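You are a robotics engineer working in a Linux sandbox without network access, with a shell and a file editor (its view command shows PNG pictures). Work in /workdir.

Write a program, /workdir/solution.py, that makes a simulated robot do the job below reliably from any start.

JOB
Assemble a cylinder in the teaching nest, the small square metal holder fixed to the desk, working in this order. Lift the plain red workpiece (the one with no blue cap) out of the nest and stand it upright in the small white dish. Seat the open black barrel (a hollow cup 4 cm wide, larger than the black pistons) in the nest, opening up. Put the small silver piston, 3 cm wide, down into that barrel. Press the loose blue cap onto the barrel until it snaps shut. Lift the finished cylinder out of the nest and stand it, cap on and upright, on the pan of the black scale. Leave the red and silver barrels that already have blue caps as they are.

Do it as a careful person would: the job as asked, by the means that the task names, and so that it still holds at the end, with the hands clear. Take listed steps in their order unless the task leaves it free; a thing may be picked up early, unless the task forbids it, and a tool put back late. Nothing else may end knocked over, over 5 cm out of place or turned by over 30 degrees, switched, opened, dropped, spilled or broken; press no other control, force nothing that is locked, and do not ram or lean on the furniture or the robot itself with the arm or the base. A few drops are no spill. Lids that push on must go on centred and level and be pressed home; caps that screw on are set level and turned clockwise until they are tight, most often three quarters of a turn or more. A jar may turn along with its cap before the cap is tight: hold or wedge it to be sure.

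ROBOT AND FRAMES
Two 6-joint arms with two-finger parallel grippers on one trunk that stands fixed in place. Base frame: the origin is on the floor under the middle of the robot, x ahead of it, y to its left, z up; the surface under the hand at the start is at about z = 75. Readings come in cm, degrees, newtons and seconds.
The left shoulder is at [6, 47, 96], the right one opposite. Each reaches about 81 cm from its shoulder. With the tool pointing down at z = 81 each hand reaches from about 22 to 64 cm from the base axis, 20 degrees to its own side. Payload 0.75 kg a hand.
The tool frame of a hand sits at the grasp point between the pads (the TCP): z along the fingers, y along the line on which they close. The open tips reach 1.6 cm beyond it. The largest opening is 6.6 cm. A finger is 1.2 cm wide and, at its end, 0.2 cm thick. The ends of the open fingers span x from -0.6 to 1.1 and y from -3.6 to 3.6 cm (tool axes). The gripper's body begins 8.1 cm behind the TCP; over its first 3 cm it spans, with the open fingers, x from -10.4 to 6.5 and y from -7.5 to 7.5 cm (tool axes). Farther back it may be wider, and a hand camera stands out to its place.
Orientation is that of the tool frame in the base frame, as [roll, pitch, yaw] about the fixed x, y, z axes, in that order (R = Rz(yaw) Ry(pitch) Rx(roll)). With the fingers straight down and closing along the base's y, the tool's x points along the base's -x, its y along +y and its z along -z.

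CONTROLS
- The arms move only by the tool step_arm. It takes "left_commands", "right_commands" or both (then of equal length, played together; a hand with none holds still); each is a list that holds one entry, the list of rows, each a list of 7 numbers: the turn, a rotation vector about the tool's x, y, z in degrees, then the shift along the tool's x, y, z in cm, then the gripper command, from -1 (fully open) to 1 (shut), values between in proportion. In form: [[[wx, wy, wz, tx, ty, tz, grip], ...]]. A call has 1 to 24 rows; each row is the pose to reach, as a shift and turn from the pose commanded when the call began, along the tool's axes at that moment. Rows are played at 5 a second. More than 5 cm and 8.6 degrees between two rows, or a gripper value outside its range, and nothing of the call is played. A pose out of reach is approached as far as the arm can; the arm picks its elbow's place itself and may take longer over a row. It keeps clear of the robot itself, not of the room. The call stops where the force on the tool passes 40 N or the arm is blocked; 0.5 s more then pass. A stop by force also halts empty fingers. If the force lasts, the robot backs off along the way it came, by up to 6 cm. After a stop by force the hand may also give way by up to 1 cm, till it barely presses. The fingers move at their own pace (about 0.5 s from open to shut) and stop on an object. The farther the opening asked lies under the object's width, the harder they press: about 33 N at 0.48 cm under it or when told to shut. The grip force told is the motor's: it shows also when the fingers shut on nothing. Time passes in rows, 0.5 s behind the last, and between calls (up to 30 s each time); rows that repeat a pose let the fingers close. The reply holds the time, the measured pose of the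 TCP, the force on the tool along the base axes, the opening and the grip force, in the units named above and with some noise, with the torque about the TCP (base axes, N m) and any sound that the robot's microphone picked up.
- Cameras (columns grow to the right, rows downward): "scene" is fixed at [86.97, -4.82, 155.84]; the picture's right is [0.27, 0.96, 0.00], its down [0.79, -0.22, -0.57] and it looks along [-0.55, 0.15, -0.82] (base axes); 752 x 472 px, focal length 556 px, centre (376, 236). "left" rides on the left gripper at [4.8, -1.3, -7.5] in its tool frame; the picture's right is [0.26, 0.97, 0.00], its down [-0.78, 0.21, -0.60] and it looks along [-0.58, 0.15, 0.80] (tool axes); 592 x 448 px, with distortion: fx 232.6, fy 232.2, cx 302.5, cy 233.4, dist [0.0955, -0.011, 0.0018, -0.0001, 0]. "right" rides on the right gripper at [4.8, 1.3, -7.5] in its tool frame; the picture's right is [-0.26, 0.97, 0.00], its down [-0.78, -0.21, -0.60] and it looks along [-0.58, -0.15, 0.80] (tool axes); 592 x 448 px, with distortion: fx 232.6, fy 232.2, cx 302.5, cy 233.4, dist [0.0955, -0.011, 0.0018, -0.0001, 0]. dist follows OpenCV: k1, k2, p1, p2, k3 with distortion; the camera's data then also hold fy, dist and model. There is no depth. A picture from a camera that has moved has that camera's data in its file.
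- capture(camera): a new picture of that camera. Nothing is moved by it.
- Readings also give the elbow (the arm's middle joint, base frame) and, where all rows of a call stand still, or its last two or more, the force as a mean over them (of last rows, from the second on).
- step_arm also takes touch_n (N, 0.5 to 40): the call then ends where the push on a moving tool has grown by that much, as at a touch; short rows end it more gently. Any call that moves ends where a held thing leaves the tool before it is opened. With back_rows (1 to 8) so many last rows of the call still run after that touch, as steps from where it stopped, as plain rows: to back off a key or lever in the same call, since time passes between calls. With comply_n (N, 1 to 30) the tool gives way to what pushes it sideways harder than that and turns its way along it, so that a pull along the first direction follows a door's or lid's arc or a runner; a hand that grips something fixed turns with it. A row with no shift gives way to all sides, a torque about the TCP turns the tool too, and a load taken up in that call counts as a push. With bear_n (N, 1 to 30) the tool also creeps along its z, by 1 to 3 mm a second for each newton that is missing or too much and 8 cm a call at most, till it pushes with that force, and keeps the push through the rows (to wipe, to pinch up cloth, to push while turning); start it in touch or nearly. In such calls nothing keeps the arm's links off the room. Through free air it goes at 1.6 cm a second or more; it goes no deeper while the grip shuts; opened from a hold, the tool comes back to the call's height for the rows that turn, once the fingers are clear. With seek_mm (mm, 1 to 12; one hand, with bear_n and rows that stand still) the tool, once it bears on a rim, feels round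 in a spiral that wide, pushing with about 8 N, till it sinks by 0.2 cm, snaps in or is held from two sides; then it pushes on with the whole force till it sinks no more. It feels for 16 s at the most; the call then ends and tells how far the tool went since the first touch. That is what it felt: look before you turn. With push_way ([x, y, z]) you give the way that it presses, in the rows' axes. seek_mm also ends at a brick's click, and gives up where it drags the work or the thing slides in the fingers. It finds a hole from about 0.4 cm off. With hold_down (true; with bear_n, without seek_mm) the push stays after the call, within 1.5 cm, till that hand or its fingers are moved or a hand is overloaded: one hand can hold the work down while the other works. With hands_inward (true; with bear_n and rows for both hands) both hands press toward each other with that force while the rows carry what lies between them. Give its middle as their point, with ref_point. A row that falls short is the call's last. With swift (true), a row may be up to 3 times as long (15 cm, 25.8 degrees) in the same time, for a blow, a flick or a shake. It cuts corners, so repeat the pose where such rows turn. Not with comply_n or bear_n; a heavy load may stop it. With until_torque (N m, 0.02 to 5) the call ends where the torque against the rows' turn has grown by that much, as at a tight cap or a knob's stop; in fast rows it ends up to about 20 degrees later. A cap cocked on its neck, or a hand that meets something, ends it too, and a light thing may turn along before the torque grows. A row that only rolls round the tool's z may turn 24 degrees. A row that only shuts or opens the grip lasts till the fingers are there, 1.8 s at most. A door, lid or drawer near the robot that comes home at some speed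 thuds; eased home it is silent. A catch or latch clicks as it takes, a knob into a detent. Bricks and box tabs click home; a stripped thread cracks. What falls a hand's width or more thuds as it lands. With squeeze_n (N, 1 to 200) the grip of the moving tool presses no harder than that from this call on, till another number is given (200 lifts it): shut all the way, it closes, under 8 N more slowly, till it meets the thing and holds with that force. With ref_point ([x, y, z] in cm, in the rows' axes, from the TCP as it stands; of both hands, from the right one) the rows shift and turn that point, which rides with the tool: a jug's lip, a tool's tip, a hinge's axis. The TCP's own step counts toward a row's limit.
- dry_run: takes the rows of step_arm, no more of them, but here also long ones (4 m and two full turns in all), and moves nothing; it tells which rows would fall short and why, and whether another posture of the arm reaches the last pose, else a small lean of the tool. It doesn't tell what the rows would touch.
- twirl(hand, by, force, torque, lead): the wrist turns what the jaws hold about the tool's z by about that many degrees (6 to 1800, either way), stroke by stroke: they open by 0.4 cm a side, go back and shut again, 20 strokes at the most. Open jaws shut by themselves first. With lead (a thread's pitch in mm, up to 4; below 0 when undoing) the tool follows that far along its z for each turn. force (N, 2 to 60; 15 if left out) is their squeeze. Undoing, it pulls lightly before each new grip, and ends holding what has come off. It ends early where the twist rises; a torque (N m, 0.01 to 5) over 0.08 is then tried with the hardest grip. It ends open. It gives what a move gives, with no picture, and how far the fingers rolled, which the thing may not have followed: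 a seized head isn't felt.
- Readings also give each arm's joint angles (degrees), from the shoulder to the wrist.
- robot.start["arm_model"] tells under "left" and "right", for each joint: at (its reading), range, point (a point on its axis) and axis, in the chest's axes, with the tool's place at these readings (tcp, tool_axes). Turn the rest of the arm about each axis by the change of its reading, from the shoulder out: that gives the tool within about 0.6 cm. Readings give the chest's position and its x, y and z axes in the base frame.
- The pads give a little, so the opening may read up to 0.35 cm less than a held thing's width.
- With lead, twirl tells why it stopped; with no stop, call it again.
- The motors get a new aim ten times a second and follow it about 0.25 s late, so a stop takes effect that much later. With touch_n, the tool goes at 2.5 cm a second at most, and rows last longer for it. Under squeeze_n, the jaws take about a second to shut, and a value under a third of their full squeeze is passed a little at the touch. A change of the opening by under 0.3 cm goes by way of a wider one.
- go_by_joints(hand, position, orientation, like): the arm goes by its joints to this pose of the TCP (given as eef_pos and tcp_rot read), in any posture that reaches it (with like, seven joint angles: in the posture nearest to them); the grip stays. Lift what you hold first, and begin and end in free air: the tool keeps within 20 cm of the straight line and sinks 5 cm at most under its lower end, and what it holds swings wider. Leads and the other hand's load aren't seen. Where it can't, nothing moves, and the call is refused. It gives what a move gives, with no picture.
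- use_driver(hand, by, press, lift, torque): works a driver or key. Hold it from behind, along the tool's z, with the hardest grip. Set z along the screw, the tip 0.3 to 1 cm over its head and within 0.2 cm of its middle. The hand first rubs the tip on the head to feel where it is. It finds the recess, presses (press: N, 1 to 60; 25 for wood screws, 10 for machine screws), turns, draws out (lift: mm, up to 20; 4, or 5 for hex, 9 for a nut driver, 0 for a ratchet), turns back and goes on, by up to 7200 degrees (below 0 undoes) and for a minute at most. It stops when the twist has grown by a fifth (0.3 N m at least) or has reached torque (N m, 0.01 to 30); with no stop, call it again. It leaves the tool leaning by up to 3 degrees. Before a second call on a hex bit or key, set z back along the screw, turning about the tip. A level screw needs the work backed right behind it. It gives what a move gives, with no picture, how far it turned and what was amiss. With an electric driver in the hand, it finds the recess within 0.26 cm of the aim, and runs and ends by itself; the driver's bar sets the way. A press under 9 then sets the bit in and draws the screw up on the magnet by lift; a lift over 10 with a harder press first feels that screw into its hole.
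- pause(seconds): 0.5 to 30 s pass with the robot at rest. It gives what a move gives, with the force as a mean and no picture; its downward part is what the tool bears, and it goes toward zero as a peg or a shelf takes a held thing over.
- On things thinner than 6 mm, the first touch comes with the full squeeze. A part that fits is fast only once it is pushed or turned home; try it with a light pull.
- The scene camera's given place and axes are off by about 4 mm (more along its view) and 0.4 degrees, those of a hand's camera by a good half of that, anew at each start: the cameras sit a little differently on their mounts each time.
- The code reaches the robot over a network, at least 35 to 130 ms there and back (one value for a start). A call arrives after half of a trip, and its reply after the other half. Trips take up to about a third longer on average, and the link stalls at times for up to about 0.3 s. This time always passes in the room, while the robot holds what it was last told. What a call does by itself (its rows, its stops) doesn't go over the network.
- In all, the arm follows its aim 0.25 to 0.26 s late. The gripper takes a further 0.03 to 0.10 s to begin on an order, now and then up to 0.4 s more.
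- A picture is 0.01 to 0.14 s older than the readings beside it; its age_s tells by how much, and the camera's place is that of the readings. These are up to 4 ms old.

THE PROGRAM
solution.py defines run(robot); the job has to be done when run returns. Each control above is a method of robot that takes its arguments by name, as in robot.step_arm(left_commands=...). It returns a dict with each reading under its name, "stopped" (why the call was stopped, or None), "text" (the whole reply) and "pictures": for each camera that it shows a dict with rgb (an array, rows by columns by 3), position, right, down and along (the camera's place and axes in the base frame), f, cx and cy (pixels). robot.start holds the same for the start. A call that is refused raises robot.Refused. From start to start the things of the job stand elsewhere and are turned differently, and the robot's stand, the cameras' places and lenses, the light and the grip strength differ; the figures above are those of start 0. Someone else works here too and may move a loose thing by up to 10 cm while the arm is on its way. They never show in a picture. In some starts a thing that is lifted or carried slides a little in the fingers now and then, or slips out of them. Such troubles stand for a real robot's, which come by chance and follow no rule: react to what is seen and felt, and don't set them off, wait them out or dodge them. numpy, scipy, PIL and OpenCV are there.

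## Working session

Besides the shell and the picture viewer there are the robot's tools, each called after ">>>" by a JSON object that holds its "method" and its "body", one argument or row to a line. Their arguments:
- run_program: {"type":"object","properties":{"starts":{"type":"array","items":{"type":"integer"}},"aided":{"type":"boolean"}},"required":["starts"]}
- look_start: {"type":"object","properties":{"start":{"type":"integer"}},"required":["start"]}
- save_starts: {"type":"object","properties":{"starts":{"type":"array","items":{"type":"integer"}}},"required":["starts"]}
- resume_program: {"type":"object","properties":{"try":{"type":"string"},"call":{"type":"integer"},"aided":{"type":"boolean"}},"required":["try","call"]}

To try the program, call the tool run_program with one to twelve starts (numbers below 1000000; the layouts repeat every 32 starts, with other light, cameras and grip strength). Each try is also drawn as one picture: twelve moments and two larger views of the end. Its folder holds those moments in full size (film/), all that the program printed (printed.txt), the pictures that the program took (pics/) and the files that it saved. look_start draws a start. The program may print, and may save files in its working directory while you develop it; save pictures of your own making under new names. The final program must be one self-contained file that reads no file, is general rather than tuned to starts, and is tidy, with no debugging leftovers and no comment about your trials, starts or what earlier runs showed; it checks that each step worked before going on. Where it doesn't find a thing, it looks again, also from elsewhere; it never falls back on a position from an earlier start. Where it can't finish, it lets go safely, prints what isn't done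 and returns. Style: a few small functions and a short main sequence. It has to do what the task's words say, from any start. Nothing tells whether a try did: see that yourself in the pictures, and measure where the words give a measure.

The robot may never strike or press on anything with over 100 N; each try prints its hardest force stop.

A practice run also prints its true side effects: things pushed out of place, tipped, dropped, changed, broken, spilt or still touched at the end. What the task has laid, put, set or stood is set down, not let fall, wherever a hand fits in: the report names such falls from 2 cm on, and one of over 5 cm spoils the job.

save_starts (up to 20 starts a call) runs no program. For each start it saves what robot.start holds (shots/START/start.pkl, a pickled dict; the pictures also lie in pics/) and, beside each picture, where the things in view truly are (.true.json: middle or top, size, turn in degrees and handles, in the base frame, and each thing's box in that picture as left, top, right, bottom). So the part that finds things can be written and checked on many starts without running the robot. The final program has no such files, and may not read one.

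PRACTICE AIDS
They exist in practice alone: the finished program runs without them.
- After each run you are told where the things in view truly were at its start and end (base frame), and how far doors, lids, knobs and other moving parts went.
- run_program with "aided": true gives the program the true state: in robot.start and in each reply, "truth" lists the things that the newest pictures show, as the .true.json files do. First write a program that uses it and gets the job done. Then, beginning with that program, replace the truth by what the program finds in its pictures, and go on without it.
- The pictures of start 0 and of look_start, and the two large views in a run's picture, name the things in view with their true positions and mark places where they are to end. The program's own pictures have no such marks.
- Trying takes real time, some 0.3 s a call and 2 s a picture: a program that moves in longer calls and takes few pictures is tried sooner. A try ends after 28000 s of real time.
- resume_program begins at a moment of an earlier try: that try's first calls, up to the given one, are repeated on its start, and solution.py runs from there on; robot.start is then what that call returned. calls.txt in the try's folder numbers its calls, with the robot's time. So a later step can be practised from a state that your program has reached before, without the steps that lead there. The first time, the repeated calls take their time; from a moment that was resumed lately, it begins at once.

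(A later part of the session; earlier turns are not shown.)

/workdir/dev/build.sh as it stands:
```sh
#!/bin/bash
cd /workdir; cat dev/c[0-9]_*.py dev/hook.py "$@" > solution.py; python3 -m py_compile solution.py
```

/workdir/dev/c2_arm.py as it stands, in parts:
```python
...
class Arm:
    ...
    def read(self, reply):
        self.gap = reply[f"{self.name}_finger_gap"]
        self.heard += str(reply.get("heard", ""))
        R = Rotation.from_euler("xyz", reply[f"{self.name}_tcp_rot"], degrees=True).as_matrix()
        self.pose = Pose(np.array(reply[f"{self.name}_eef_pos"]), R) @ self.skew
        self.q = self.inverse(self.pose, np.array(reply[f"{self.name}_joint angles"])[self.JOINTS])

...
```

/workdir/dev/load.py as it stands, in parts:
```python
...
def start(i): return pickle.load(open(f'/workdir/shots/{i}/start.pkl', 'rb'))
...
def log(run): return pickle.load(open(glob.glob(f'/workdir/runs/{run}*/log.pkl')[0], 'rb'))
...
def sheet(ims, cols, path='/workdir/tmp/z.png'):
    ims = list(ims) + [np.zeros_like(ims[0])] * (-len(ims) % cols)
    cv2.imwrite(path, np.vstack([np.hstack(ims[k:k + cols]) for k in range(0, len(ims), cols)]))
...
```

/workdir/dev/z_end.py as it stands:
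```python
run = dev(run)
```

```bash
cd /workdir && dev/build.sh dev/z_end.py
```

```text
(no output)
```

>>> {"method": "run_program", "body": {
  "starts": [1,2,3],
  "aided": true
}}

```text
start 1: the program ran to its end; ended at 523 s after 274 calls; force stops 0; side effects: none; picture: runs/022_start1/film.png
truly, at the start (base frame, cm): red workpiece middle [48.5, -6.5, 80.0], turned -90.0 degrees; white weighing dish top [38.4, 1.1, 75.2], turned 78.0 degrees; black cylinder barrel middle [56.9, -24.9, 76.2], turned 62.0 degrees; teaching nest on the desk top [48.5, -6.5, 78.8], turned -90.0 degrees; silver piston middle [59.7, -8.5, 76.4], turned -90.0 degrees; black cylinder barrel top [56.9, -24.9, 75.3], turned 62.0 degrees; parts scale pan top [58.8, 13.0, 76.8], turned -90.0 degrees; blue barrel cap middle [50.0, -24.0, 77.8], turned -90.0 degrees; red cylinder barrel middle [50.0, -24.0, 76.2], turned -90.0 degrees; blue barrel cap middle [50.0, -16.0, 77.8], turned -90.0 degrees; grey workpiece pallet middle [54.5, -40.0, 75.6], turned -90.0 degrees; silver cylinder barrel middle [50.0, -16.0, 76.2], turned -90.0 degrees; white weighing dish middle [38.4, 1.1, 75.6], turned 78.0 degrees; blue barrel cap middle [65.0, -24.0, 75.5], turned -90.0 degrees; parts scale tare button middle [48.4, 7.5, 76.9], slid to -0.0 (shut 0.0, open 0.2); feed key middle [68.9, -38.0, 78.4], slid to -0.0 (shut 0.0, open 0.2)
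truly, at the end (base frame, cm): red workpiece middle [38.6, 1.5, 76.6], turned -82.0 degrees; white weighing dish top [38.5, 1.3, 75.2], turned 78.0 degrees; black cylinder barrel middle [48.5, -6.0, 80.0], turned 89.0 degrees; teaching nest on the desk top [48.5, -6.5, 78.8], turned -90.0 degrees; black cylinder barrel top [48.5, -6.0, 79.1], turned 89.0 degrees; parts scale pan top [58.8, 13.0, 76.8], turned -90.0 degrees; blue barrel cap middle [50.0, -24.0, 77.8], turned -90.0 degrees; red cylinder barrel middle [50.0, -24.0, 76.2], turned -90.0 degrees; blue barrel cap middle [50.0, -16.0, 77.8], turned -90.0 degrees; grey workpiece pallet middle [54.5, -40.0, 75.6], turned -90.0 degrees; silver cylinder barrel middle [50.0, -16.0, 76.2], turned -90.0 degrees; blue barrel cap middle [48.5, -6.0, 81.6], turned -45.0 degrees; parts scale tare button middle [48.4, 7.5, 76.9], slid to -0.0 (shut 0.0, open 0.2); parts scale middle [57.0, 13.0, 75.9], turned -90.0 degrees; cross screwdriver middle [48.5, -64.0, 76.5], turned -87.0 degrees; white weighing dish middle [38.5, 1.3, 75.6], turned 78.0 degrees
truly, parts that move: parts scale tare button slides from 0 (shut) to 2 (open) mm: -0 at the start, -0 to -0 on the way, -0 at the end; feed key slides from 0 (shut) to 2 (open) mm: -0 at the start, -0 to -0 on the way, -0 at the end
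Setback: the left arm does not reach [56.8 14.7 80. ]
Setback: the left arm does not reach [56.8 14.7 80. ]
Setback: the left arm does not reach [56.8 14.7 80. ]
Setback: the left arm does not reach [56.8 14.7 80. ]
Setback: the left arm does not reach [56.8 14.7 80. ]
Setback: the left arm does not reach [56.8 14.7 80. ]
Not done: stand the cylinder on the scale

start 2: the program ran to its end; ended at 420 s after 247 calls; force stops 0; side effects: none; picture: runs/022_start2/film.png
truly, at the start (base frame, cm): red workpiece middle [47.5, -6.3, 80.0], turned 172.0 degrees; white weighing dish top [29.4, 10.7, 75.2], turned 60.0 degrees; black cylinder barrel middle [56.8, -23.7, 76.2], turned -90.0 degrees; teaching nest on the desk top [48.5, -6.5, 78.8], turned -90.0 degrees; silver piston middle [59.7, -8.5, 76.4], turned -90.0 degrees; black cylinder barrel top [56.8, -23.7, 75.3], turned -90.0 degrees; parts scale pan top [58.8, 13.0, 76.8], turned -90.0 degrees; white weighing dish middle [29.4, 10.7, 75.6], turned 60.0 degrees; blue barrel cap middle [50.0, -24.0, 77.8], turned -90.0 degrees; blue barrel cap middle [50.0, -16.0, 77.8], turned -90.0 degrees; parts scale tare button middle [48.4, 7.5, 76.9], slid to -0.0 (shut 0.0, open 0.2); red cylinder barrel middle [50.0, -24.0, 76.2], turned -90.0 degrees; silver cylinder barrel middle [50.0, -16.0, 76.2], turned -90.0 degrees; marker pen middle [54.0, 0.0, 75.9], turned -2.0 degrees; parts scale middle [57.0, 13.0, 75.9], turned -90.0 degrees; grey workpiece pallet middle [54.5, -40.0, 75.6], turned -90.0 degrees
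truly, at the end (base frame, cm): red workpiece middle [29.8, 11.3, 76.6], turned -158.0 degrees; white weighing dish top [29.6, 11.2, 75.2], turned 60.0 degrees; black cylinder barrel middle [48.7, -6.0, 80.0], turned -60.0 degrees; teaching nest on the desk top [48.5, -6.5, 78.8], turned -90.0 degrees; silver piston middle [48.7, -6.0, 80.2], turned -106.0 degrees; black cylinder barrel top [48.7, -6.0, 79.1], turned -60.0 degrees; parts scale pan top [58.8, 13.0, 76.8], turned -90.0 degrees; blue barrel cap middle [50.0, -24.0, 77.8], turned -90.0 degrees; red cylinder barrel middle [50.0, -24.0, 76.2], turned -90.0 degrees; grey workpiece pallet middle [54.5, -40.0, 75.6], turned -90.0 degrees; blue barrel cap middle [50.0, -16.0, 77.8], turned -90.0 degrees; silver cylinder barrel middle [50.0, -16.0, 76.2], turned -90.0 degrees; white weighing dish middle [29.6, 11.2, 75.6], turned 60.0 degrees; blue barrel cap middle [42.8, -11.1, 75.5], turned 55.0 degrees; parts scale tare button middle [48.4, 7.5, 76.9], slid to -0.0 (shut 0.0, open 0.2); parts scale middle [57.0, 13.0, 75.9], turned -90.0 degrees
truly, parts that move: parts scale tare button slides from 0 (shut) to 2 (open) mm: -0 at the start, -0 to -0 on the way, -0 at the end; feed key slides from 0 (shut) to 2 (open) mm: -0 at the start, -0 to -0 on the way, -0 at the end
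Setback: the right arm was stopped: stopped in row 8 (right hand): the held thing left the tool; the commanded pose is now the measured one
Setback: the right arm was stopped: stopped in row 8 (right hand): the held thing left the tool; the commanded pose is now the measured one
Setback: the black barrel is not at [46.2 -5.8 78.8]
Setback: the cap has not snapped shut
Setback: the black barrel is not at [46.2 -5.8 78.8]
Setback: the cap has not snapped shut
Setback: the right arm was stopped: stopped in row 20 (right hand): the held thing left the tool; the commanded pose is now the measured one
Setback: the cap has not snapped shut
Setback: the left arm does not reach [ 41.4 -10.4  77.4]
Setback: the cap has not snapped shut
Setback: the left arm does not reach [ 41.4 -10.4  77.4]
Setback: the cap has not snapped shut
Setback: the left arm does not reach [ 41.4 -10.4  77.4]
Setback: the cap has not snapped shut
Not done: press the cap onto the barrel; stand the cylinder on the scale

start 3: the program ran to its end; ended at 420 s after 263 calls; force stops 0; side effects: none; picture: runs/022_start3/film.png
truly, at the start (base frame, cm): red workpiece middle [48.5, -6.5, 80.0], turned -90.0 degrees; white weighing dish top [28.7, 1.5, 75.2], turned 133.0 degrees; black cylinder barrel middle [57.0, -25.1, 76.2], turned -18.0 degrees; teaching nest on the desk top [48.5, -6.5, 78.8], turned -90.0 degrees; silver piston middle [59.7, -8.5, 76.4], turned -90.0 degrees; black cylinder barrel top [57.0, -25.1, 75.3], turned -18.0 degrees; parts scale pan top [58.8, 13.0, 76.8], turned -90.0 degrees; white weighing dish middle [28.7, 1.5, 75.6], turned 133.0 degrees; parts scale tare button middle [48.4, 7.5, 76.9], slid to -0.0 (shut 0.0, open 0.2); marker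 pen middle [54.0, 0.0, 75.9], turned -2.0 degrees; parts scale middle [57.0, 13.0, 75.9], turned -90.0 degrees; blue barrel cap middle [50.0, -16.0, 77.8], turned -90.0 degrees; blue barrel cap middle [50.0, -24.0, 77.8], turned -90.0 degrees; silver cylinder barrel middle [50.0, -16.0, 76.2], turned -90.0 degrees; red cylinder barrel middle [50.0, -24.0, 76.2], turned -90.0 degrees; yellow piston tray middle [62.0, -11.0, 75.8], turned -90.0 degrees
truly, at the end (base frame, cm): red workpiece middle [28.8, 1.7, 76.6], turned -69.0 degrees; white weighing dish top [28.7, 1.6, 75.2], turned 133.0 degrees; black cylinder barrel middle [56.7, 14.0, 78.0], turned 62.0 degrees; teaching nest on the desk top [48.5, -6.5, 78.8], turned -90.0 degrees; black cylinder barrel top [56.7, 14.0, 77.1], turned 62.0 degrees; parts scale pan top [58.8, 13.0, 76.8], turned -90.0 degrees; blue barrel cap middle [50.0, -24.0, 77.8], turned -90.0 degrees; red cylinder barrel middle [50.0, -24.0, 76.2], turned -90.0 degrees; grey workpiece pallet middle [54.5, -40.0, 75.6], turned -90.0 degrees; blue barrel cap middle [50.0, -16.0, 77.8], turned -90.0 degrees; silver cylinder barrel middle [50.0, -16.0, 76.2], turned -90.0 degrees; blue barrel cap middle [56.7, 14.0, 79.6], turned -12.0 degrees; parts scale tare button middle [48.4, 7.5, 76.9], slid to -0.0 (shut 0.0, open 0.2); parts scale middle [57.0, 13.0, 75.9], turned -90.0 degrees; cross screwdriver middle [48.5, -64.0, 76.5], turned -87.0 degrees; feed key middle [68.9, -38.0, 78.4], slid to -0.0 (shut 0.0, open 0.2)
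truly, parts that move: parts scale tare button slides from 0 (shut) to 2 (open) mm: -0 at the start, -0 to -0 on the way, -0 at the end; feed key slides from 0 (shut) to 2 (open) mm: -0 at the start, -0 to -0 on the way, -0 at the end
Setback: the black barrel is not at [48.8 -5.9 78.8]
Setback: the cap has not snapped shut
Setback: the black barrel is not at [48.8 -5.9 78.8]
Setback: the cap has not snapped shut
The cylinder is assembled and stands on the scale.
```

```bash
cd /workdir; ls runs | tail -3
```

```text
022_start1
022_start2
022_start3
```

```bash
cd /workdir && cat runs/022_start1/notes.txt | grep -v "steer\|sink" | sed 's/  */ /g' | cut -c1-190
```

```text
[9] sight red workpiece []
[11] left calibrate [ 0.07 -0.05 -0.05] 0.97
[11] sight red workpiece [(0.24, 0.24, [47.9, -4.1, 78.8])]
[15] sight white dish []
[17] sight white dish [(0.19, 0.19, [38.3, 4.0, 75.2])]
[22] right calibrate [-0.03 0.02 0.05] 0.99
[22] sight white dish [(0.4, 0.4, [37.7, -1.7, 75.2])]
[26] sight red workpiece []
[26] sight red workpiece []
[28] sight red workpiece [(0.24, 0.24, [47.9, -4.1, 78.8])]
[28] plan red workpiece right [(0.5, 22, [46.0, 44.0, 71.0, -0.0, 43.0, -0.0]), (0.6, 22, [55.0, 40.0, 87.0, -0.0, 31.0, -0.0])]
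[33] right measure red workpiece [48.66 -7.08 78.44] [0.79 3.56] 0.86
[35] right follow red workpiece [48.71 -6.7 78.44] [-0.3 0.15] 0.83 skew [-1.8 -3.1 0.71]
[37] right follow red workpiece [48.67 -6.67 78.44] [0.09 0.07] 0.85 skew [-2.1 -3. 0.82]
[39] right follow red workpiece [48.62 -6.68 78.46] [-0.04 0.19] 0.8 skew [-2.08 -3.11 0.82]
[40] grasp [-0.12 -0.02 -0.05] [ 0.93 -0.09 2.95]
[44] right held [ 1.04 -0.01 2.94] [-0.37 0. -0.93] 0.9 3.84
[46] right held [ 1.19 -0.01 3.35] [-0.37 -0. -0.93] 0.94 3.84
[46] right measure white dish [38.47 0.19 74.23] [-0.08 0.53] 0.73
[48] right held [ 1.19 -0.01 3.35] [-0.37 0. -0.93] 0.92 3.84
[48] right follow white dish [38.55 0.25 74.27] [0.86 0.36] 0.52 skew [-2.23 -3.22 0.88]
[49] right held [ 1.19 -0.01 3.35] [-0.37 0. -0.93] 0.92 3.84
[49] right measure white dish [38.62 0.85 74.75] [ 0.26 -0.09] 0.89
[51] right held [ 1.19 -0.01 3.35] [-0.37 -0. -0.93] 0.91 3.84
[51] right follow white dish [38.67 0.87 74.72] [-0.05 -0.32] 0.87 skew [-2.23 -3.22 0.88]
[56] set down [0.16 0.31 0.19]
[63] right measure red workpiece [38.91 1.4 75.08] [ 0.02 -0.28] 0.84
[63] inspect red workpiece [0.24 0.49 0.15]
[64] base white dish 0.99 [0.14 0.29 0.13]
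[68] sight black barrel []
[68] sight black barrel []
[70] sight black barrel []
[70] sight black barrel []
[75] sight black barrel []
[75] sight black barrel [(0.51, 0.51, [57.8, -24.9, 75.2])]
[75] plan black barrel right [(0.5, 22, [24.0, 43.0, 81.0, -4.0, 37.0, 3.0]), (0.5, 22, [47.0, 46.0, 68.0, -3.0, 48.0, 2.0])]
[77] right measure black barrel [ 57.07 -24.76 74.6 ] [-0.43 -0.11] 0.85
[79] right follow black barrel [ 57. -24.81 74.6 ] [-0.07 0.01] 0.85 skew [-2.14 -2.56 0.83]
[81] right follow black barrel [ 56.97 -24.78 74.62] [ 0.05 -0.1 ] 0.77 skew [-2.17 -2.5 0.84]
[85] right follow black barrel [ 56.95 -24.77 74.61] [-0.12 0.05] 0.75 skew [-2.07 -2.51 0.8 ]
[85] grasp [ 0.06 -0.04 -0.11] [1.04 0.06 2.84]
[89] right held [ 1.09 -0.01 2.83] [-0.37 0. -0.93] 0.73 3.89
[91] right held [ 1.09 -0.02 2.81] [-0.38 0.01 -0.93] 0.72 3.89
[91] right measure nest [48.97 -6.65 74.51] [-2.57 -0.5 ] 0.65
[93] right held [ 1.09 -0.01 2.8 ] [-0.38 0.01 -0.93] 0.69 3.89
[93] right follow nest [48.75 -6.61 74.5 ] [-0.4 -0.04] 0.55 skew [-2.15 -2.42 0.83]
[95] right held [ 1.1 -0.01 2.8 ] [-0.38 0.01 -0.93] 0.69 3.89
[95] right follow nest [48.67 -6.62 74.57] [-0.84 -0.02] 0.65 skew [-2.15 -2.42 0.83]
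[100] set down [0.18 0.17 0.13]
[107] right measure black barrel [48.47 -6.42 78.37] [0.27 0.12] 0.82
[107] inspect black barrel [0.19 0.23 0.02]
[111] sight silver piston []
[111] sight silver piston []
[113] sight silver piston []
[113] sight silver piston [(0.32, 0.32, [59.1, -6.4, 75.2]), (0.15, 0.15, [50.3, 16.3, 75.2]), (0.17, 0.17, [50.0, 12.7, 75.2])]
[113] plan silver piston right [(5.1, 40, [35.0, 56.0, 63.0, 20.0, 27.0, -33.0]), (1.7, 16, [46.0, 48.0, 57.0, -3.0, 61.0, 1.0])]
[119] right measure silver piston [59.4 -7.84 74.74] [ 0.08 -1.01] 0.8
[121] right follow silver piston [59.38 -8.01 74.76] [ 0.12 -0.18] 0.85 skew [-1.52 -1.94 0.36]
[123] right follow silver piston [59.36 -7.93 74.75] [-0.02 -0.05] 0.88 skew [-1.37 -1.88 0.23]
[128] right follow silver piston [59.36 -7.86 74.77] [ 0.14 -0.11] 0.91 skew [-1.35 -1.82 0.22]
[128] grasp [ 0.06 -0.05 -0.04] [1.33 0.08 2.34]
[132] right held [ 1.42 -0.02 2.34] [-0.64 0.01 -0.77] 0.88 0.66
[134] right held [ 1.43 -0.01 2.31] [-0.64 0.01 -0.77] 0.88 0.66
[134] right measure black barrel [48.73 -6.76 78.5 ] [0.15 2.09] 0.75
[136] right held [ 1.43 -0.01 2.31] [-0.64 0. -0.77] 0.87 0.66
[136] right follow black barrel [48.68 -6.62 78.4 ] [-0.02 1.64] 0.65 skew [-1.74 -2.46 0.25]
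[138] right held [ 1.42 -0.01 2.31] [-0.64 0. -0.77] 0.91 0.66
[138] right follow black barrel [48.67 -6.53 78.44] [-0.59 -0.05] 0.67 skew [-2.19 -2.92 0.37]
[143] insert [-0. -0.13 -1.13]
[150] right measure black barrel [48.84 -6.19 78.49] [0.27 0.66] 0.71
[150] inspect black barrel [0.24 0.43 0.08]
[151] piston light 0.55
[155] sight loose blue cap []
[155] sight loose blue cap [(0.74, 0.26, [65.5, -24.5, 75.2])]
[155] plan loose blue cap right [(1.4, 34, [25.0, 53.0, 66.0, -21.0, 35.0, 34.0]), (0.6, 23, [47.0, 44.0, 67.0, -4.0, 49.0, 3.0])]
[158] right measure loose blue cap [ 65.49 -23.91 74.8 ] [-1.73 0.65] 0.81
[160] right follow loose blue cap [ 65.32 -23.88 74.75] [-0.17 0.4 ] 0.8 skew [-3.3 -1.74 0.89]
[162] right follow loose blue cap [ 65.36 -23.86 74.75] [-0.34 -0.21] 0.86 skew [-3.65 -1.61 1.11]
[165] right follow loose blue cap [ 65.32 -23.84 74.74] [0.1 0.07] 0.84 skew [-3.5 -1.26 1.01]
[167] grasp [-0.07 0.02 0.02] [ 0.98 -0.02 2.23]
[171] right held [ 0.89 -0.01 2.26] [-0.56 0.01 -0.83] 0.96 3.78
[173] right held [ 0.88 -0.02 2.28] [-0.56 0.02 -0.83] 0.94 3.78
[173] right measure black barrel [48.65 -6.1 78.3 ] [2.44 0.96] 0.69
[175] right held [ 0.89 -0.02 2.27] [-0.56 0.01 -0.83] 0.92 3.78
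[175] right follow black barrel [48.77 -6.13 78.37] [1.55 1.03] 0.68 skew [-3.15 -2.32 0.9 ]
[177] right held [ 0.88 -0.02 2.28] [-0.56 0.02 -0.83] 0.93 3.78
[177] right follow black barrel [48.83 -6.05 78.36] [0.72 0.48] 0.65 skew [-3. -3.05 0.85]
[183] slide [-0.3 -0.4 0.15] 
[184] slide [0.09 0.13 0.08] snap
[185] slide [0.11 0.16 0.08] snap
[192] press 8 [ 0. -0. -0.11] snap
[199] right measure finished cylinder [48.64 -6.01 78.5 ] [ 0.52 -0.77] 0.8
[199] inspect finished cylinder [-0.16 -0.09 0.14]
[203] sight scale []
[205] sight scale [(0.8, 0.8, [57.2, 14.4, 75.2]), (0.5, 0.5, [61.9, 14.4, 75.2])]
[209] sight finished cylinder []
[209] sight finished cylinder []
[211] sight finished cylinder [(0.32, 0.32, [47.7, -3.5, 78.8])]
[211] TROUBLE the left arm does not reach [56.8 14.7 80. ]
[215] sight scale []
[217] sight scale [(0.79, 0.79, [57.2, 14.4, 75.2]), (0.5, 0.5, [61.9, 14.4, 75.2])]
[221] sight finished cylinder []
[221] sight finished cylinder []
[223] sight finished cylinder [(0.31, 0.31, [47.7, -3.5, 78.8])]
[223] TROUBLE the left arm does not reach [56.8 14.7 80. ]
[227] sight scale []
[229] sight scale [(0.76, 0.76, [57.2, 14.4, 75.2]), (0.51, 0.51, [61.9, 14.4, 75.2])]
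[233] sight finished cylinder []
[233] sight finished cylinder []
[235] sight finished cylinder [(0.31, 0.31, [47.7, -3.5, 78.8])]
[235] TROUBLE the left arm does not reach [56.8 14.7 80. ]
[239] sight scale []
[241] sight scale [(0.78, 0.78, [57.2, 14.4, 75.2]), (0.51, 0.51, [61.9, 14.4, 75.2])]
[245] sight finished cylinder []
[245] sight finished cylinder []
[247] sight finished cylinder [(0.3, 0.3, [47.8, -3.6, 78.8])]
[247] TROUBLE the left arm does not reach [56.8 14.7 80. ]
[251] sight scale []
[253] sight scale [(0.75, 0.75, [57.2, 14.4, 75.2]), (0.5, 0.5, [61.9, 14.4, 75.2])]
[257] sight finished cylinder []
[257] sight finished cylinder []
[259] sight finished cylinder [(0.31, 0.31, [47.7, -3.5, 78.8])]
[259] TROUBLE the left arm does not reach [56.8 14.7 80. ]
[263] sight scale []
[265] sight scale [(0.81, 0.81, [57.2, 14.4, 75.2]), (0.5, 0.5, [61.9, 14.4, 75.2])]
[269] sight finished cylinder []
[269] sight finished cylinder []
[271] sight finished cylinder [(0.29, 0.29, [47.7, -3.5, 78.8])]
[271] TROUBLE the left arm does not reach [56.8 14.7 80. ]
```

View /workdir/runs/022_start1/film.png

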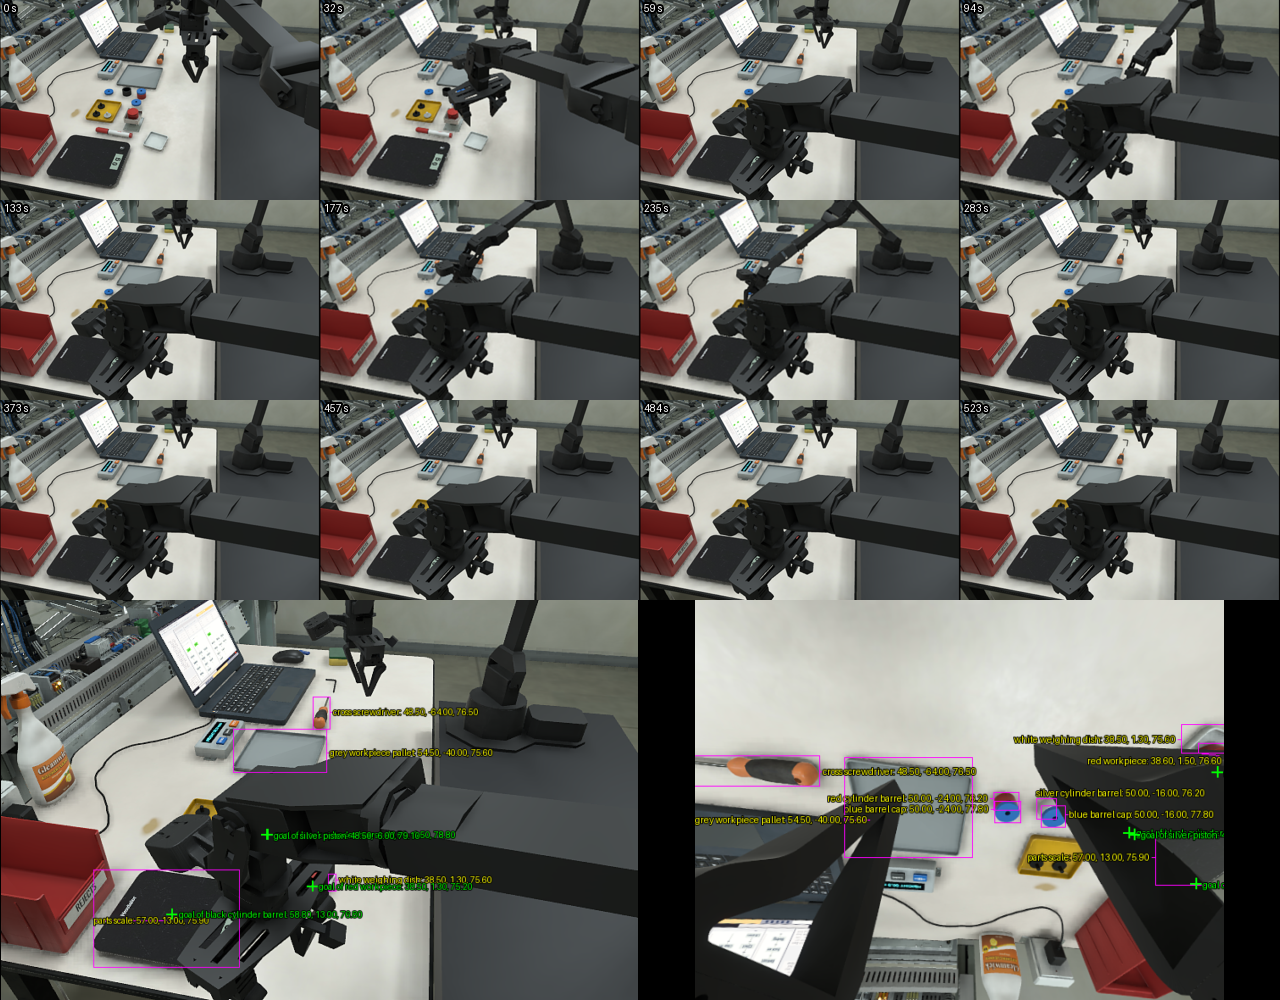

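```bash
cd /workdir && python3 - <<'EOF'
exec(open('dev/load.py').read())
for i in range(20):
    p=start(i)['pictures']['scene']; print(i, np.round(p['position']), np.round(p['along'],2), round(p['f']), start(i)['chest position'])
ims=[]
for s in (1,2,3):
    L=log(f'022_start{s}')
    k=[i for i,l in enumerate(L) if l['call']=='capture' and l['kw']['camera']=='scene']
    for pic in (L[0]['r']['pictures']['scene'], L[k[0]]['r']['pictures']['scene']): ims.append(cv2.resize(pic['rgb'][...,::-1],(600,376)))
sheet(ims,2)
EOF
```

```text
0 [ 87.  -5. 156.] [-0.55  0.15 -0.82] 556 [0.01, -0.0, 96.01]
1 [ 26.  58. 137.] [ 0.15 -0.79 -0.59] 567 [-0.0, 0.0, 95.99]
2 [ 72. -38. 159.] [-0.34  0.43 -0.84] 470 [-0.01, 0.0, 95.99]
3 [ 77.  55. 135.] [-0.46 -0.67 -0.58] 578 [-0.02, -0.01, 95.99]
4 [ 86.  59. 133.] [-0.55 -0.61 -0.57] 593 [0.0, 0.01, 96.0]
5 [ 85. -52. 131.] [-0.53  0.62 -0.57] 595 [0.02, -0.0, 96.0]
6 [ 67.  62. 134.] [-0.26 -0.78 -0.57] 567 [-0.01, 0.01, 96.0]
7 [ 85.  42. 147.] [-0.5  -0.48 -0.72] 612 [-0.0, -0.01, 96.01]
8 [ 90.  29. 145.] [-0.56 -0.41 -0.72] 589 [0.01, -0.0, 95.99]
9 [ 83.  49. 151.] [-0.44 -0.56 -0.7 ] 626 [-0.0, -0.01, 96.0]
10 [ 84.  76. 165.] [-0.4  -0.62 -0.67] 648 [-0.0, -0.0, 96.01]
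11 [ 71. -50. 145.] [-0.34  0.59 -0.73] 580 [-0.0, 0.0, 96.01]
12 [ -9. -39. 156.] [ 0.53  0.49 -0.7 ] 648 [-0.01, 0.0, 96.0]
13 [101. -11. 142.] [-0.73  0.16 -0.66] 548 [-0.01, 0.0, 96.02]
14 [ 90.  13. 158.] [-0.51 -0.23 -0.83] 535 [0.02, 0.01, 95.99]
15 [100.   4. 139.] [-0.76 -0.06 -0.64] 579 [0.01, 0.02, 96.02]
16 [112.  -4. 147.] [-0.73 -0.06 -0.68] 582 [-0.01, 0.0, 95.99]
17 [ 86. -61. 143.] [-0.43  0.62 -0.66] 504 [-0.01, 0.01, 96.01]
18 [ 82. -31. 153.] [-0.46  0.41 -0.79] 479 [0.02, 0.0, 96.01]
19 [ 80.  11. 160.] [-0.5  -0.09 -0.86] 568 [0.0, -0.02, 96.01]
```

View /workdir/tmp/z.png

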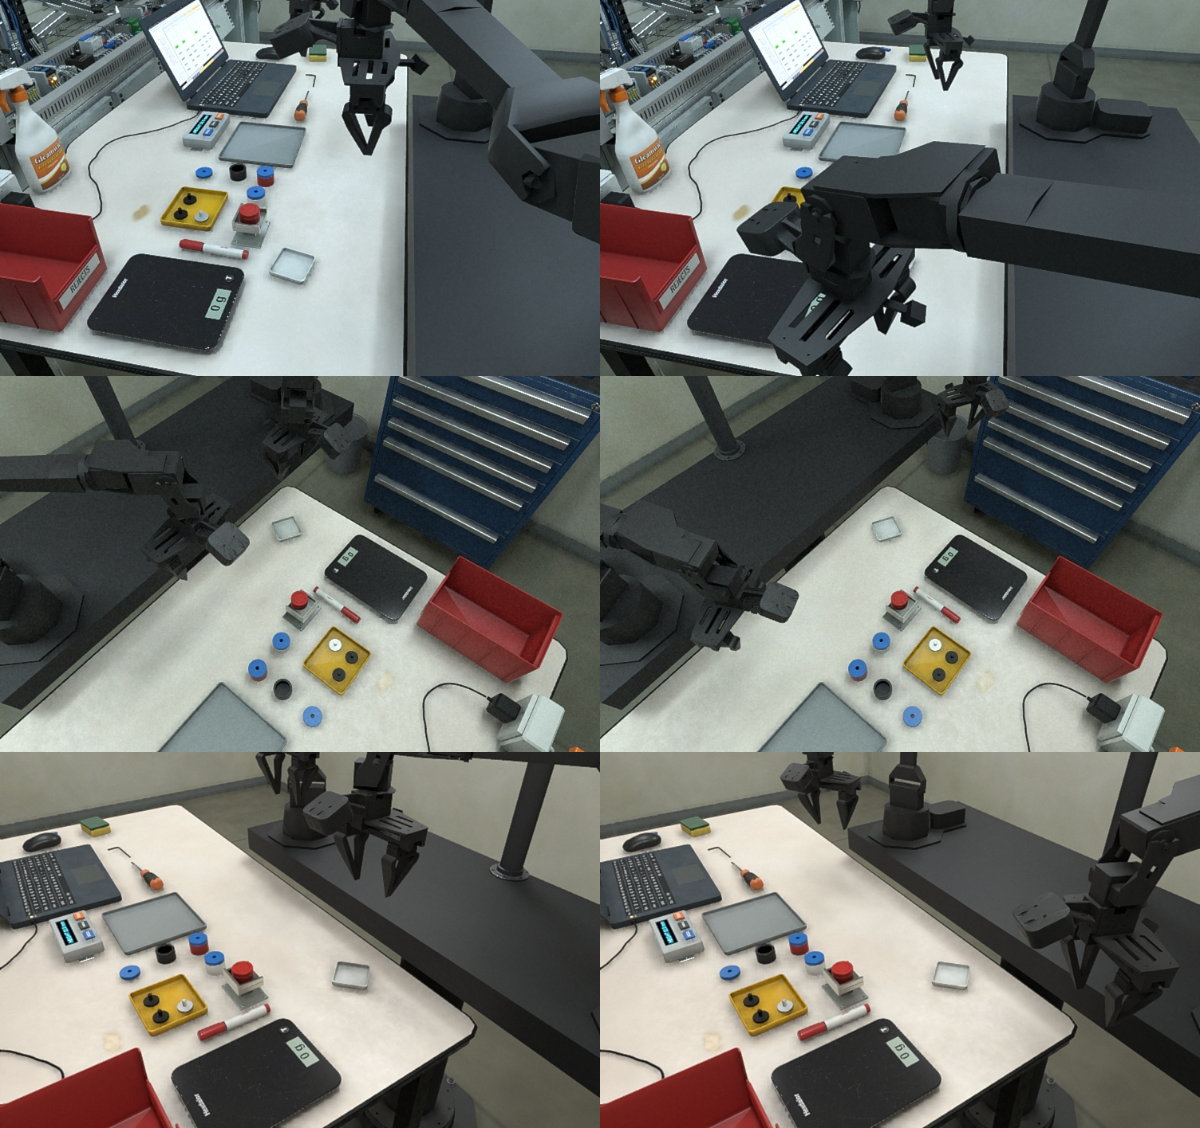

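```bash
cd /workdir && cat runs/022_start2/notes.txt | grep -v "steer\|sink\|\[\]" | sed 's/  */ /g' | cut -c1-150 | sed -n 1,200p | grep -v "follow\|held" ; echo; cat runs/022_start3/notes.txt | grep -v "steer\|sink\|\[\]" | sed 's/  */ /g' | cut -c1-150 | awk -F'[][]' '$2>105 && $2<215'
```

```text
[9] sight red workpiece [(0.56, 0.56, [46.2, -5.8, 78.8])]
[10] sight white dish [(0.46, 0.46, [27.9, 11.0, 75.2])]
[11] sight red workpiece [(0.58, 0.58, [46.2, -5.9, 78.8])]
[11] plan red workpiece right [(0.5, 22, [46.0, 40.0, 79.0, 0.0, 39.0, -0.0]), (1.2, 22, [69.0, 52.0, 63.0, 0.0, 43.0, -0.0])]
[13] right calibrate [-0.02 -0.11 -0.12] 0.96
[13] right measure red workpiece [47.42 -6.3 79.06] [ 2.3 -2.67] 0.87
[19] grasp [0.05 0.04 0.04] [1.13 0.01 2.96]
[27] sight white dish [(0.42, 0.42, [27.9, 11.0, 75.2])]
[28] sight red workpiece [(0.45, 0.45, [47.0, -6.2, 78.8])]
[28] plan red workpiece right [(0.5, 22, [44.0, 40.0, 79.0, 5.0, 38.0, -4.0]), (1.2, 22, [68.0, 52.0, 64.0, 5.0, 42.0, -4.0])]
[30] right measure red workpiece [48.34 -6.96 79.17] [0.3 0.02] 0.85
[37] grasp [-0.02 -0.03 -0.06] [0.99 0.01 2.92]
[43] right measure white dish [29.62 10.53 75.44] [0.56 0.06] 0.83
[55] set down [0.35 0.52 0.15]
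[62] right measure red workpiece [30.08 11.26 75.9 ] [ 0.08 -0.16] 0.88
[62] inspect red workpiece [0.52 0.6 0.16]
[63] base white dish 0.97 [0.23 0.16 0.16]
[68] sight black barrel [(0.5, 0.5, [56.1, -23.8, 75.2])]
[68] plan black barrel right [(0.3, 16, [24.0, 42.0, 81.0, 5.0, 40.0, -4.0]), (0.3, 16, [45.0, 43.0, 73.0, 4.0, 48.0, -3.0])]
[70] right measure black barrel [ 57.03 -24.11 75.14] [-0.11 0.07] 0.89
[79] grasp [-0.05 0.02 -0.13] [ 0.78 -0.05 2.91]
[88] sight black barrel [(0.51, 0.51, [56.0, -23.9, 75.2])]
[88] plan black barrel right [(0.3, 16, [24.0, 42.0, 82.0, 5.0, 39.0, -4.0]), (0.3, 16, [45.0, 42.0, 73.0, 4.0, 47.0, -3.0])]
[90] right measure black barrel [ 56.79 -24.21 75.08] [0.08 0.03] 0.89
[97] grasp [ 0.11 -0.04 -0.05] [0.93 0.09 2.95]
[103] right measure nest [48.58 -6.69 75.28] [-0.98 -1.32] 0.67
[111] set down [0.1 0.07 0.13]
[118] right measure black barrel [48.42 -6.41 79.11] [ 0.2 -0.25] 0.82
[118] inspect black barrel [0.22 0.09 0.1 ]
[122] sight silver piston [(0.67, 0.67, [58.6, -7.9, 75.2]), (0.2, 0.2, [46.8, 16.3, 75.2]), (0.25, 0.25, [46.7, 12.7, 75.2]), (0.2, 0.2, [46.8, 14.7,
[122] plan silver piston right [(5.3, 40, [29.0, 57.0, 61.0, 45.0, 38.0, -69.0]), (0.3, 16, [45.0, 41.0, 72.0, 4.0, 51.0, -3.0])]
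[125] right measure silver piston [60.53 -9.03 76.15] [-1.72 -1.62] 0.84
[133] grasp [-0.06 0.11 -0.04] [ 1.4 -0.11 2.27]
[139] right measure black barrel [48.06 -6.71 78.99] [1.93 1.08] 0.83
[152] insert [ 0.04 0.07 -1.24]
[159] right measure black barrel [48.78 -6.19 79.11] [0.48 0.58] 0.78
[159] inspect black barrel [0.49 0.23 0.07]
[160] piston light 0.5
[164] sight loose blue cap [(0.62, -0.11, [48.3, -23.3, 75.2]), (0.71, -0.04, [48.3, -15.0, 75.2]), (0.66, 0.05, [64.0, -23.7, 75.2])]
[164] plan loose blue cap right [(0.9, 28, [21.0, 51.0, 70.0, 6.0, 31.0, -6.0]), (0.3, 17, [45.0, 41.0, 73.0, 4.0, 49.0, -3.0])]
[167] right measure loose blue cap [ 65.18 -24.67 75.3 ] [-0.04 -0.28] 0.83
[177] grasp [0. 0.08 0.06] [ 0.96 -0.08 2.29]
[183] right measure black barrel [48.62 -6.4 75.96] [2.51 1.44] 0.44
[189] set down [-0. 0.07 -0.05]
[192] TROUBLE the black barrel is not at [46.2 -5.8 78.8]
[192] TROUBLE the cap has not snapped shut
[197] sight loose blue cap [(0.63, -0.1, [48.3, -23.3, 75.2]), (0.72, -0.02, [48.3, -15.0, 75.2]), (0.66, 0.06, [64.0, -23.6, 75.2])]
[197] plan loose blue cap right [(0.9, 28, [21.0, 51.0, 70.0, 7.0, 31.0, -6.0]), (0.3, 17, [45.0, 41.0, 73.0, 5.0, 49.0, -3.0])]
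[200] right measure loose blue cap [ 65.26 -24.62 75.31] [-0.21 -0.08] 0.79
[206] grasp [-0.02 -0.05 0. ] [0.88 0.04 2.27]
[212] right measure black barrel [48.69 -6.75 75.95] [4. 5.56] 0.44
[218] set down [-0.07 0. -0.06]
[221] TROUBLE the black barrel is not at [46.2 -5.8 78.8]
[221] TROUBLE the cap has not snapped shut
[226] sight loose blue cap [(0.62, -0.11, [48.3, -23.3, 75.2]), (0.73, -0.03, [48.3, -15.0, 75.2]), (0.66, 0.05, [64.0, -23.5, 75.2])]
[226] plan loose blue cap right [(0.9, 28, [21.0, 51.0, 70.0, 7.0, 31.0, -6.0]), (0.3, 17, [45.0, 41.0, 73.0, 4.0, 49.0, -3.0])]
[229] right measure loose blue cap [ 65.23 -24.46 75.27] [-0.05 -0.1 ] 0.8
[235] grasp [0.02 0.04 0.06] [ 0.97 -0.02 2.29]
[240] TROUBLE the cap has not snapped shut
[245] sight loose blue cap [(0.73, 0.11, [41.8, -11.0, 75.2]), (0.62, -0.11, [48.3, -23.3, 75.2]), (0.73, -0.03, [48.3, -15.0, 75.2])]
[245] TROUBLE the left arm does not reach [ 41.4 -10.4 77.4]
[245] TROUBLE the cap has not snapped shut
[246] sight loose blue cap [(0.72, 0.12, [41.8, -11.0, 75.2]), (0.63, -0.11, [48.3, -23.3, 75.2]), (0.73, -0.02, [48.3, -15.0, 75.2])]
[246] TROUBLE the left arm does not reach [ 41.4 -10.4 77.4]
[246] TROUBLE the cap has not snapped shut
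[247] sight loose blue cap [(0.72, 0.1, [41.8, -11.0, 75.2]), (0.61, -0.11, [48.3, -23.3, 75.2]), (0.73, -0.03, [48.3, -15.0, 75.2])]
[247] TROUBLE the left arm does not reach [ 41.4 -10.4 77.4]
[247] TROUBLE the cap has not snapped shut

[108] insert [ 0.06 0.04 -1.12]
[115] right measure black barrel [48.64 -5.78 78.87] [0.71 0.56] 0.7
[115] inspect black barrel [0.29 0.15 0.09]
[116] piston light 0.55
[120] sight loose blue cap [(0.69, 0.01, [49.3, -18.0, 75.2]), (0.72, 0.29, [65.2, -23.2, 75.2]), (0.61, -0.04, [49.3, -26.2, 75.2])]
[120] plan loose blue cap right [(1.2, 28, [22.0, 53.0, 64.0, 2.0, 35.0, -2.0]), (0.8, 17, [43.0, 45.0, 65.0, 1.0, 53.0, -1.0])]
[123] right measure loose blue cap [ 65.09 -23.93 75.22] [-0.78 -0.72] 0.84
[125] right follow loose blue cap [ 64.98 -23.95 75.2 ] [ 0.17 -0.02] 0.83 skew [ 1.4 0.69 -0.64]
[127] right follow loose blue cap [ 64.97 -23.98 75.21] [-0.13 0.1 ] 0.87 skew [ 1.47 0.54 -0.68]
[129] right follow loose blue cap [ 64.98 -23.98 75.2 ] [ 0.02 -0.03] 0.89 skew [ 1.35 0.63 -0.61]
[129] grasp [0. 0.08 0.04] [ 0.96 -0.08 2.26]
[133] right held [ 0.81 -0. 2.34] [-0.47 -0. -0.88] 0.93 3.78
[135] right held [ 0.8 -0.01 2.36] [-0.47 -0. -0.88] 0.91 3.78
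[135] right measure black barrel [47.44 -7.29 80.37] [-3.25 -4.06] 0.34
[141] set down [ 0.12 -0.09 -0.06]
[144] TROUBLE the black barrel is not at [48.8 -5.9 78.8]
[144] TROUBLE the cap has not snapped shut
[149] sight loose blue cap [(0.69, 0.02, [49.3, -18.0, 75.2]), (0.72, 0.3, [65.3, -23.3, 75.2]), (0.61, -0.04, [49.3, -26.2, 75.2])]
[149] plan loose blue cap right [(1.3, 28, [21.0, 53.0, 65.0, 3.0, 33.0, -2.0]), (0.8, 17, [43.0, 44.0, 66.0, 2.0, 52.0, -1.0])]
[152] right measure loose blue cap [ 65.07 -24.09 75.22] [0.06 0.06] 0.83
[154] right follow loose blue cap [ 65.07 -24.04 75.22] [ 0.08 -0.02] 0.85 skew [ 1.35 0.54 -0.61]
[156] right follow loose blue cap [ 65.09 -24.05 75.2 ] [-0.22 -0.04] 0.87 skew [ 1.39 0.47 -0.64]
[158] right follow loose blue cap [ 65.07 -24.05 75.2 ] [ 0.1 -0.03] 0.88 skew [ 1.35 0.69 -0.61]
[158] grasp [0.13 0.01 0. ] [1.03 0.04 2.19]
[162] right held [ 1.06 -0.01 2.18] [-0.47 -0. -0.88] 0.93 3.78
[164] right held [ 1.06 -0.01 2.19] [-0.47 -0. -0.88] 0.91 3.78
[164] right measure black barrel [47.54 -7.16 79.93] [-0.72 -5.87] 0.36
[170] set down [ 0.2 0.07 -0.04]
[173] TROUBLE the black barrel is not at [48.8 -5.9 78.8]
[173] TROUBLE the cap has not snapped shut
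[178] sight loose blue cap [(0.73, 0.27, [65.5, -23.2, 75.2]), (0.69, 0.02, [49.3, -18.0, 75.2]), (0.61, -0.04, [49.3, -26.2, 75.2])]
[178] plan loose blue cap right [(1.6, 34, [18.0, 52.0, 69.0, 26.0, 28.0, -38.0]), (0.6, 23, [43.0, 41.0, 75.0, 2.0, 41.0, -2.0])]
[181] right measure loose blue cap [ 65.34 -24.2 75.21] [0.07 0.37] 0.83
[183] right follow loose blue cap [ 65.33 -24.08 75.21] [-0.15 0.02] 0.86 skew [ 1.2 0.33 -0.5 ]
[185] right follow loose blue cap [ 65.33 -24.07 75.2 ] [ 0.07 -0.08] 0.87 skew [ 1.11 0.44 -0.45]
[187] right follow loose blue cap [ 65.33 -24.1 75.21] [-0.15 -0. ] 0.88 skew [ 1.2 0.43 -0.5 ]
[187] grasp [ 0.07 -0. -0.12] [1. 0.05 2.04]
[191] right held [ 0.96 -0. 2.06] [-0.56 -0.01 -0.83] 0.98 3.92
[193] right held [ 0.9 -0.02 2.11] [-0.56 0.01 -0.83] 0.89 3.8
[193] right measure black barrel [48.66 -5.73 78.84] [0.42 0.55] 0.64
[195] right held [ 0.9 -0.02 2.11] [-0.56 0. -0.83] 0.9 3.8
[195] right follow black barrel [48.58 -5.71 78.87] [0.46 0.86] 0.67 skew [ 1.09 0.28 -0.44]
[197] right held [ 0.9 -0.02 2.11] [-0.56 0. -0.83] 0.91 3.8
[197] right follow black barrel [48.64 -5.58 78.8 ] [ 0.08 -0.42] 0.65 skew [ 0.98 -0.1 -0.4 ]
[203] slide [-0.1 -0.13 0.14] 
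[204] slide [0.02 0. 0.18] 
[205] slide [0.1 0.04 0.16] 
[211] press 8 [-0.06 -0.05 -0.29] snap
```

```bash
cd /workdir && python3 - <<'EOF'
exec(open('dev/load.py').read())
ims=[]
for s,ks in ((2,(183,212)),(3,(135,164,193)),(1,(173,))):
    L=log(f'022_start{s}')
    for k in ks: ims.append(L[k]['r']['pictures']['right']['rgb'][...,::-1].copy())
sheet(ims,3)
L=log('022_start2')
for name,ks in (('red workpiece',range(19,27)),('black cylinder barrel',range(79,87)),('blue barrel cap',range(235,243))):
    for k in ks:
        r=L[k]['r']; print(k,L[k]['call'],len(L[k]['kw'].get('right_commands',[[]])[0]),r.get('clock'),r.get('right_eef_pos'),r.get('right_finger_gap'),r.get('heard'),r.get('stopped'),[(t['centre'],t['tilt']) for t in r['truth'] if t['name']==name and 'centre' in t and abs(t['centre'][2]-77.8)>.05])
EOF
```

```text
19 capture 0 None None None None None [([47.5, -6.3, 80.0], 0)]
20 step_arm 1 29.9 [47.65, -6.69, 82.32] 5.6 None None [([47.5, -6.3, 80.0], 0)]
21 step_arm 3 31.6 [47.7, -6.68, 82.35] 3.83 None None [([47.6, -6.4, 80.1], 0)]
22 step_arm 8 34.5 [47.88, -6.65, 85.47] 0.0 None stopped in row 8 (right hand): the held thing left the tool; the commanded pose is now the measured one [([48.1, -6.6, 80.0], 0)]
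23 go_by_joints 0 35.5 [47.87, -6.69, 85.46] 0.0 None None [([48.1, -6.6, 80.0], 0)]
24 step_arm 24 40.9 [35.31, -33.81, 97.8] 0.0 None None [([48.1, -6.6, 80.0], 0)]
25 step_arm 1 41.7 [35.3, -33.81, 97.8] 0.0 None None [([48.1, -6.6, 80.0], 0)]
26 step_arm 3 43.3 [35.36, -33.79, 97.82] 6.6 None None [([48.1, -6.6, 80.0], 0)]
79 step_arm 5 132.8 [56.86, -23.97, 78.2] 5.55 None None [([56.8, -23.7, 76.2], 0)]
80 step_arm 1 133.6 [56.87, -23.93, 78.22] 5.55 None None [([56.8, -23.7, 76.2], 0)]
81 step_arm 3 135.3 [56.91, -23.93, 78.24] 3.8 None None [([56.8, -23.6, 76.3], 0)]
82 step_arm 8 138.0 [56.91, -24.01, 81.09] 0.0 None stopped in row 8 (right hand): the held thing left the tool; the commanded pose is now the measured one [([56.6, -23.8, 76.2], 0)]
83 go_by_joints 0 138.8 [56.91, -24.01, 81.09] 0.0 None None [([56.6, -23.8, 76.2], 0)]
84 step_arm 24 144.2 [35.27, -33.99, 97.81] 0.0 None None [([56.6, -23.8, 76.2], 0)]
85 step_arm 2 145.2 [35.25, -33.99, 97.81] 0.0 None None [([56.6, -23.8, 76.2], 0)]
86 step_arm 1 146.0 [35.24, -33.99, 97.8] 0.0 None None [([56.6, -23.8, 76.2], 0)]
235 capture 0 None None None None None [([65.0, -23.8, 75.5], 0)]
236 step_arm 1 400.1 [65.02, -24.38, 77.75] 5.56 None None [([65.0, -23.8, 75.5], 0)]
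237 step_arm 3 401.8 [65.0, -24.4, 77.75] 3.78 None None [([65.0, -23.8, 75.6], 0)]
238 step_arm 8 403.9 [64.92, -24.4, 80.68] 3.8 None None [([64.9, -23.8, 78.5], 0)]
239 capture 0 None None None None None [([64.9, -23.8, 78.5], 0)]
240 step_arm 23 408.7 [46.22, -7.82, 88.74] 0.0 None stopped in row 20 (right hand): the held thing left the tool; the commanded pose is now the measured one [([43.7, -8.4, 77.2], 94)]
241 go_by_joints 0 409.6 [46.32, -7.77, 88.83] 0.0 None None [([42.8, -11.1, 75.5], 180)]
242 step_arm 22 414.6 [35.27, -33.8, 97.71] 0.0 None None [([42.8, -11.1, 75.5], 180)]
```

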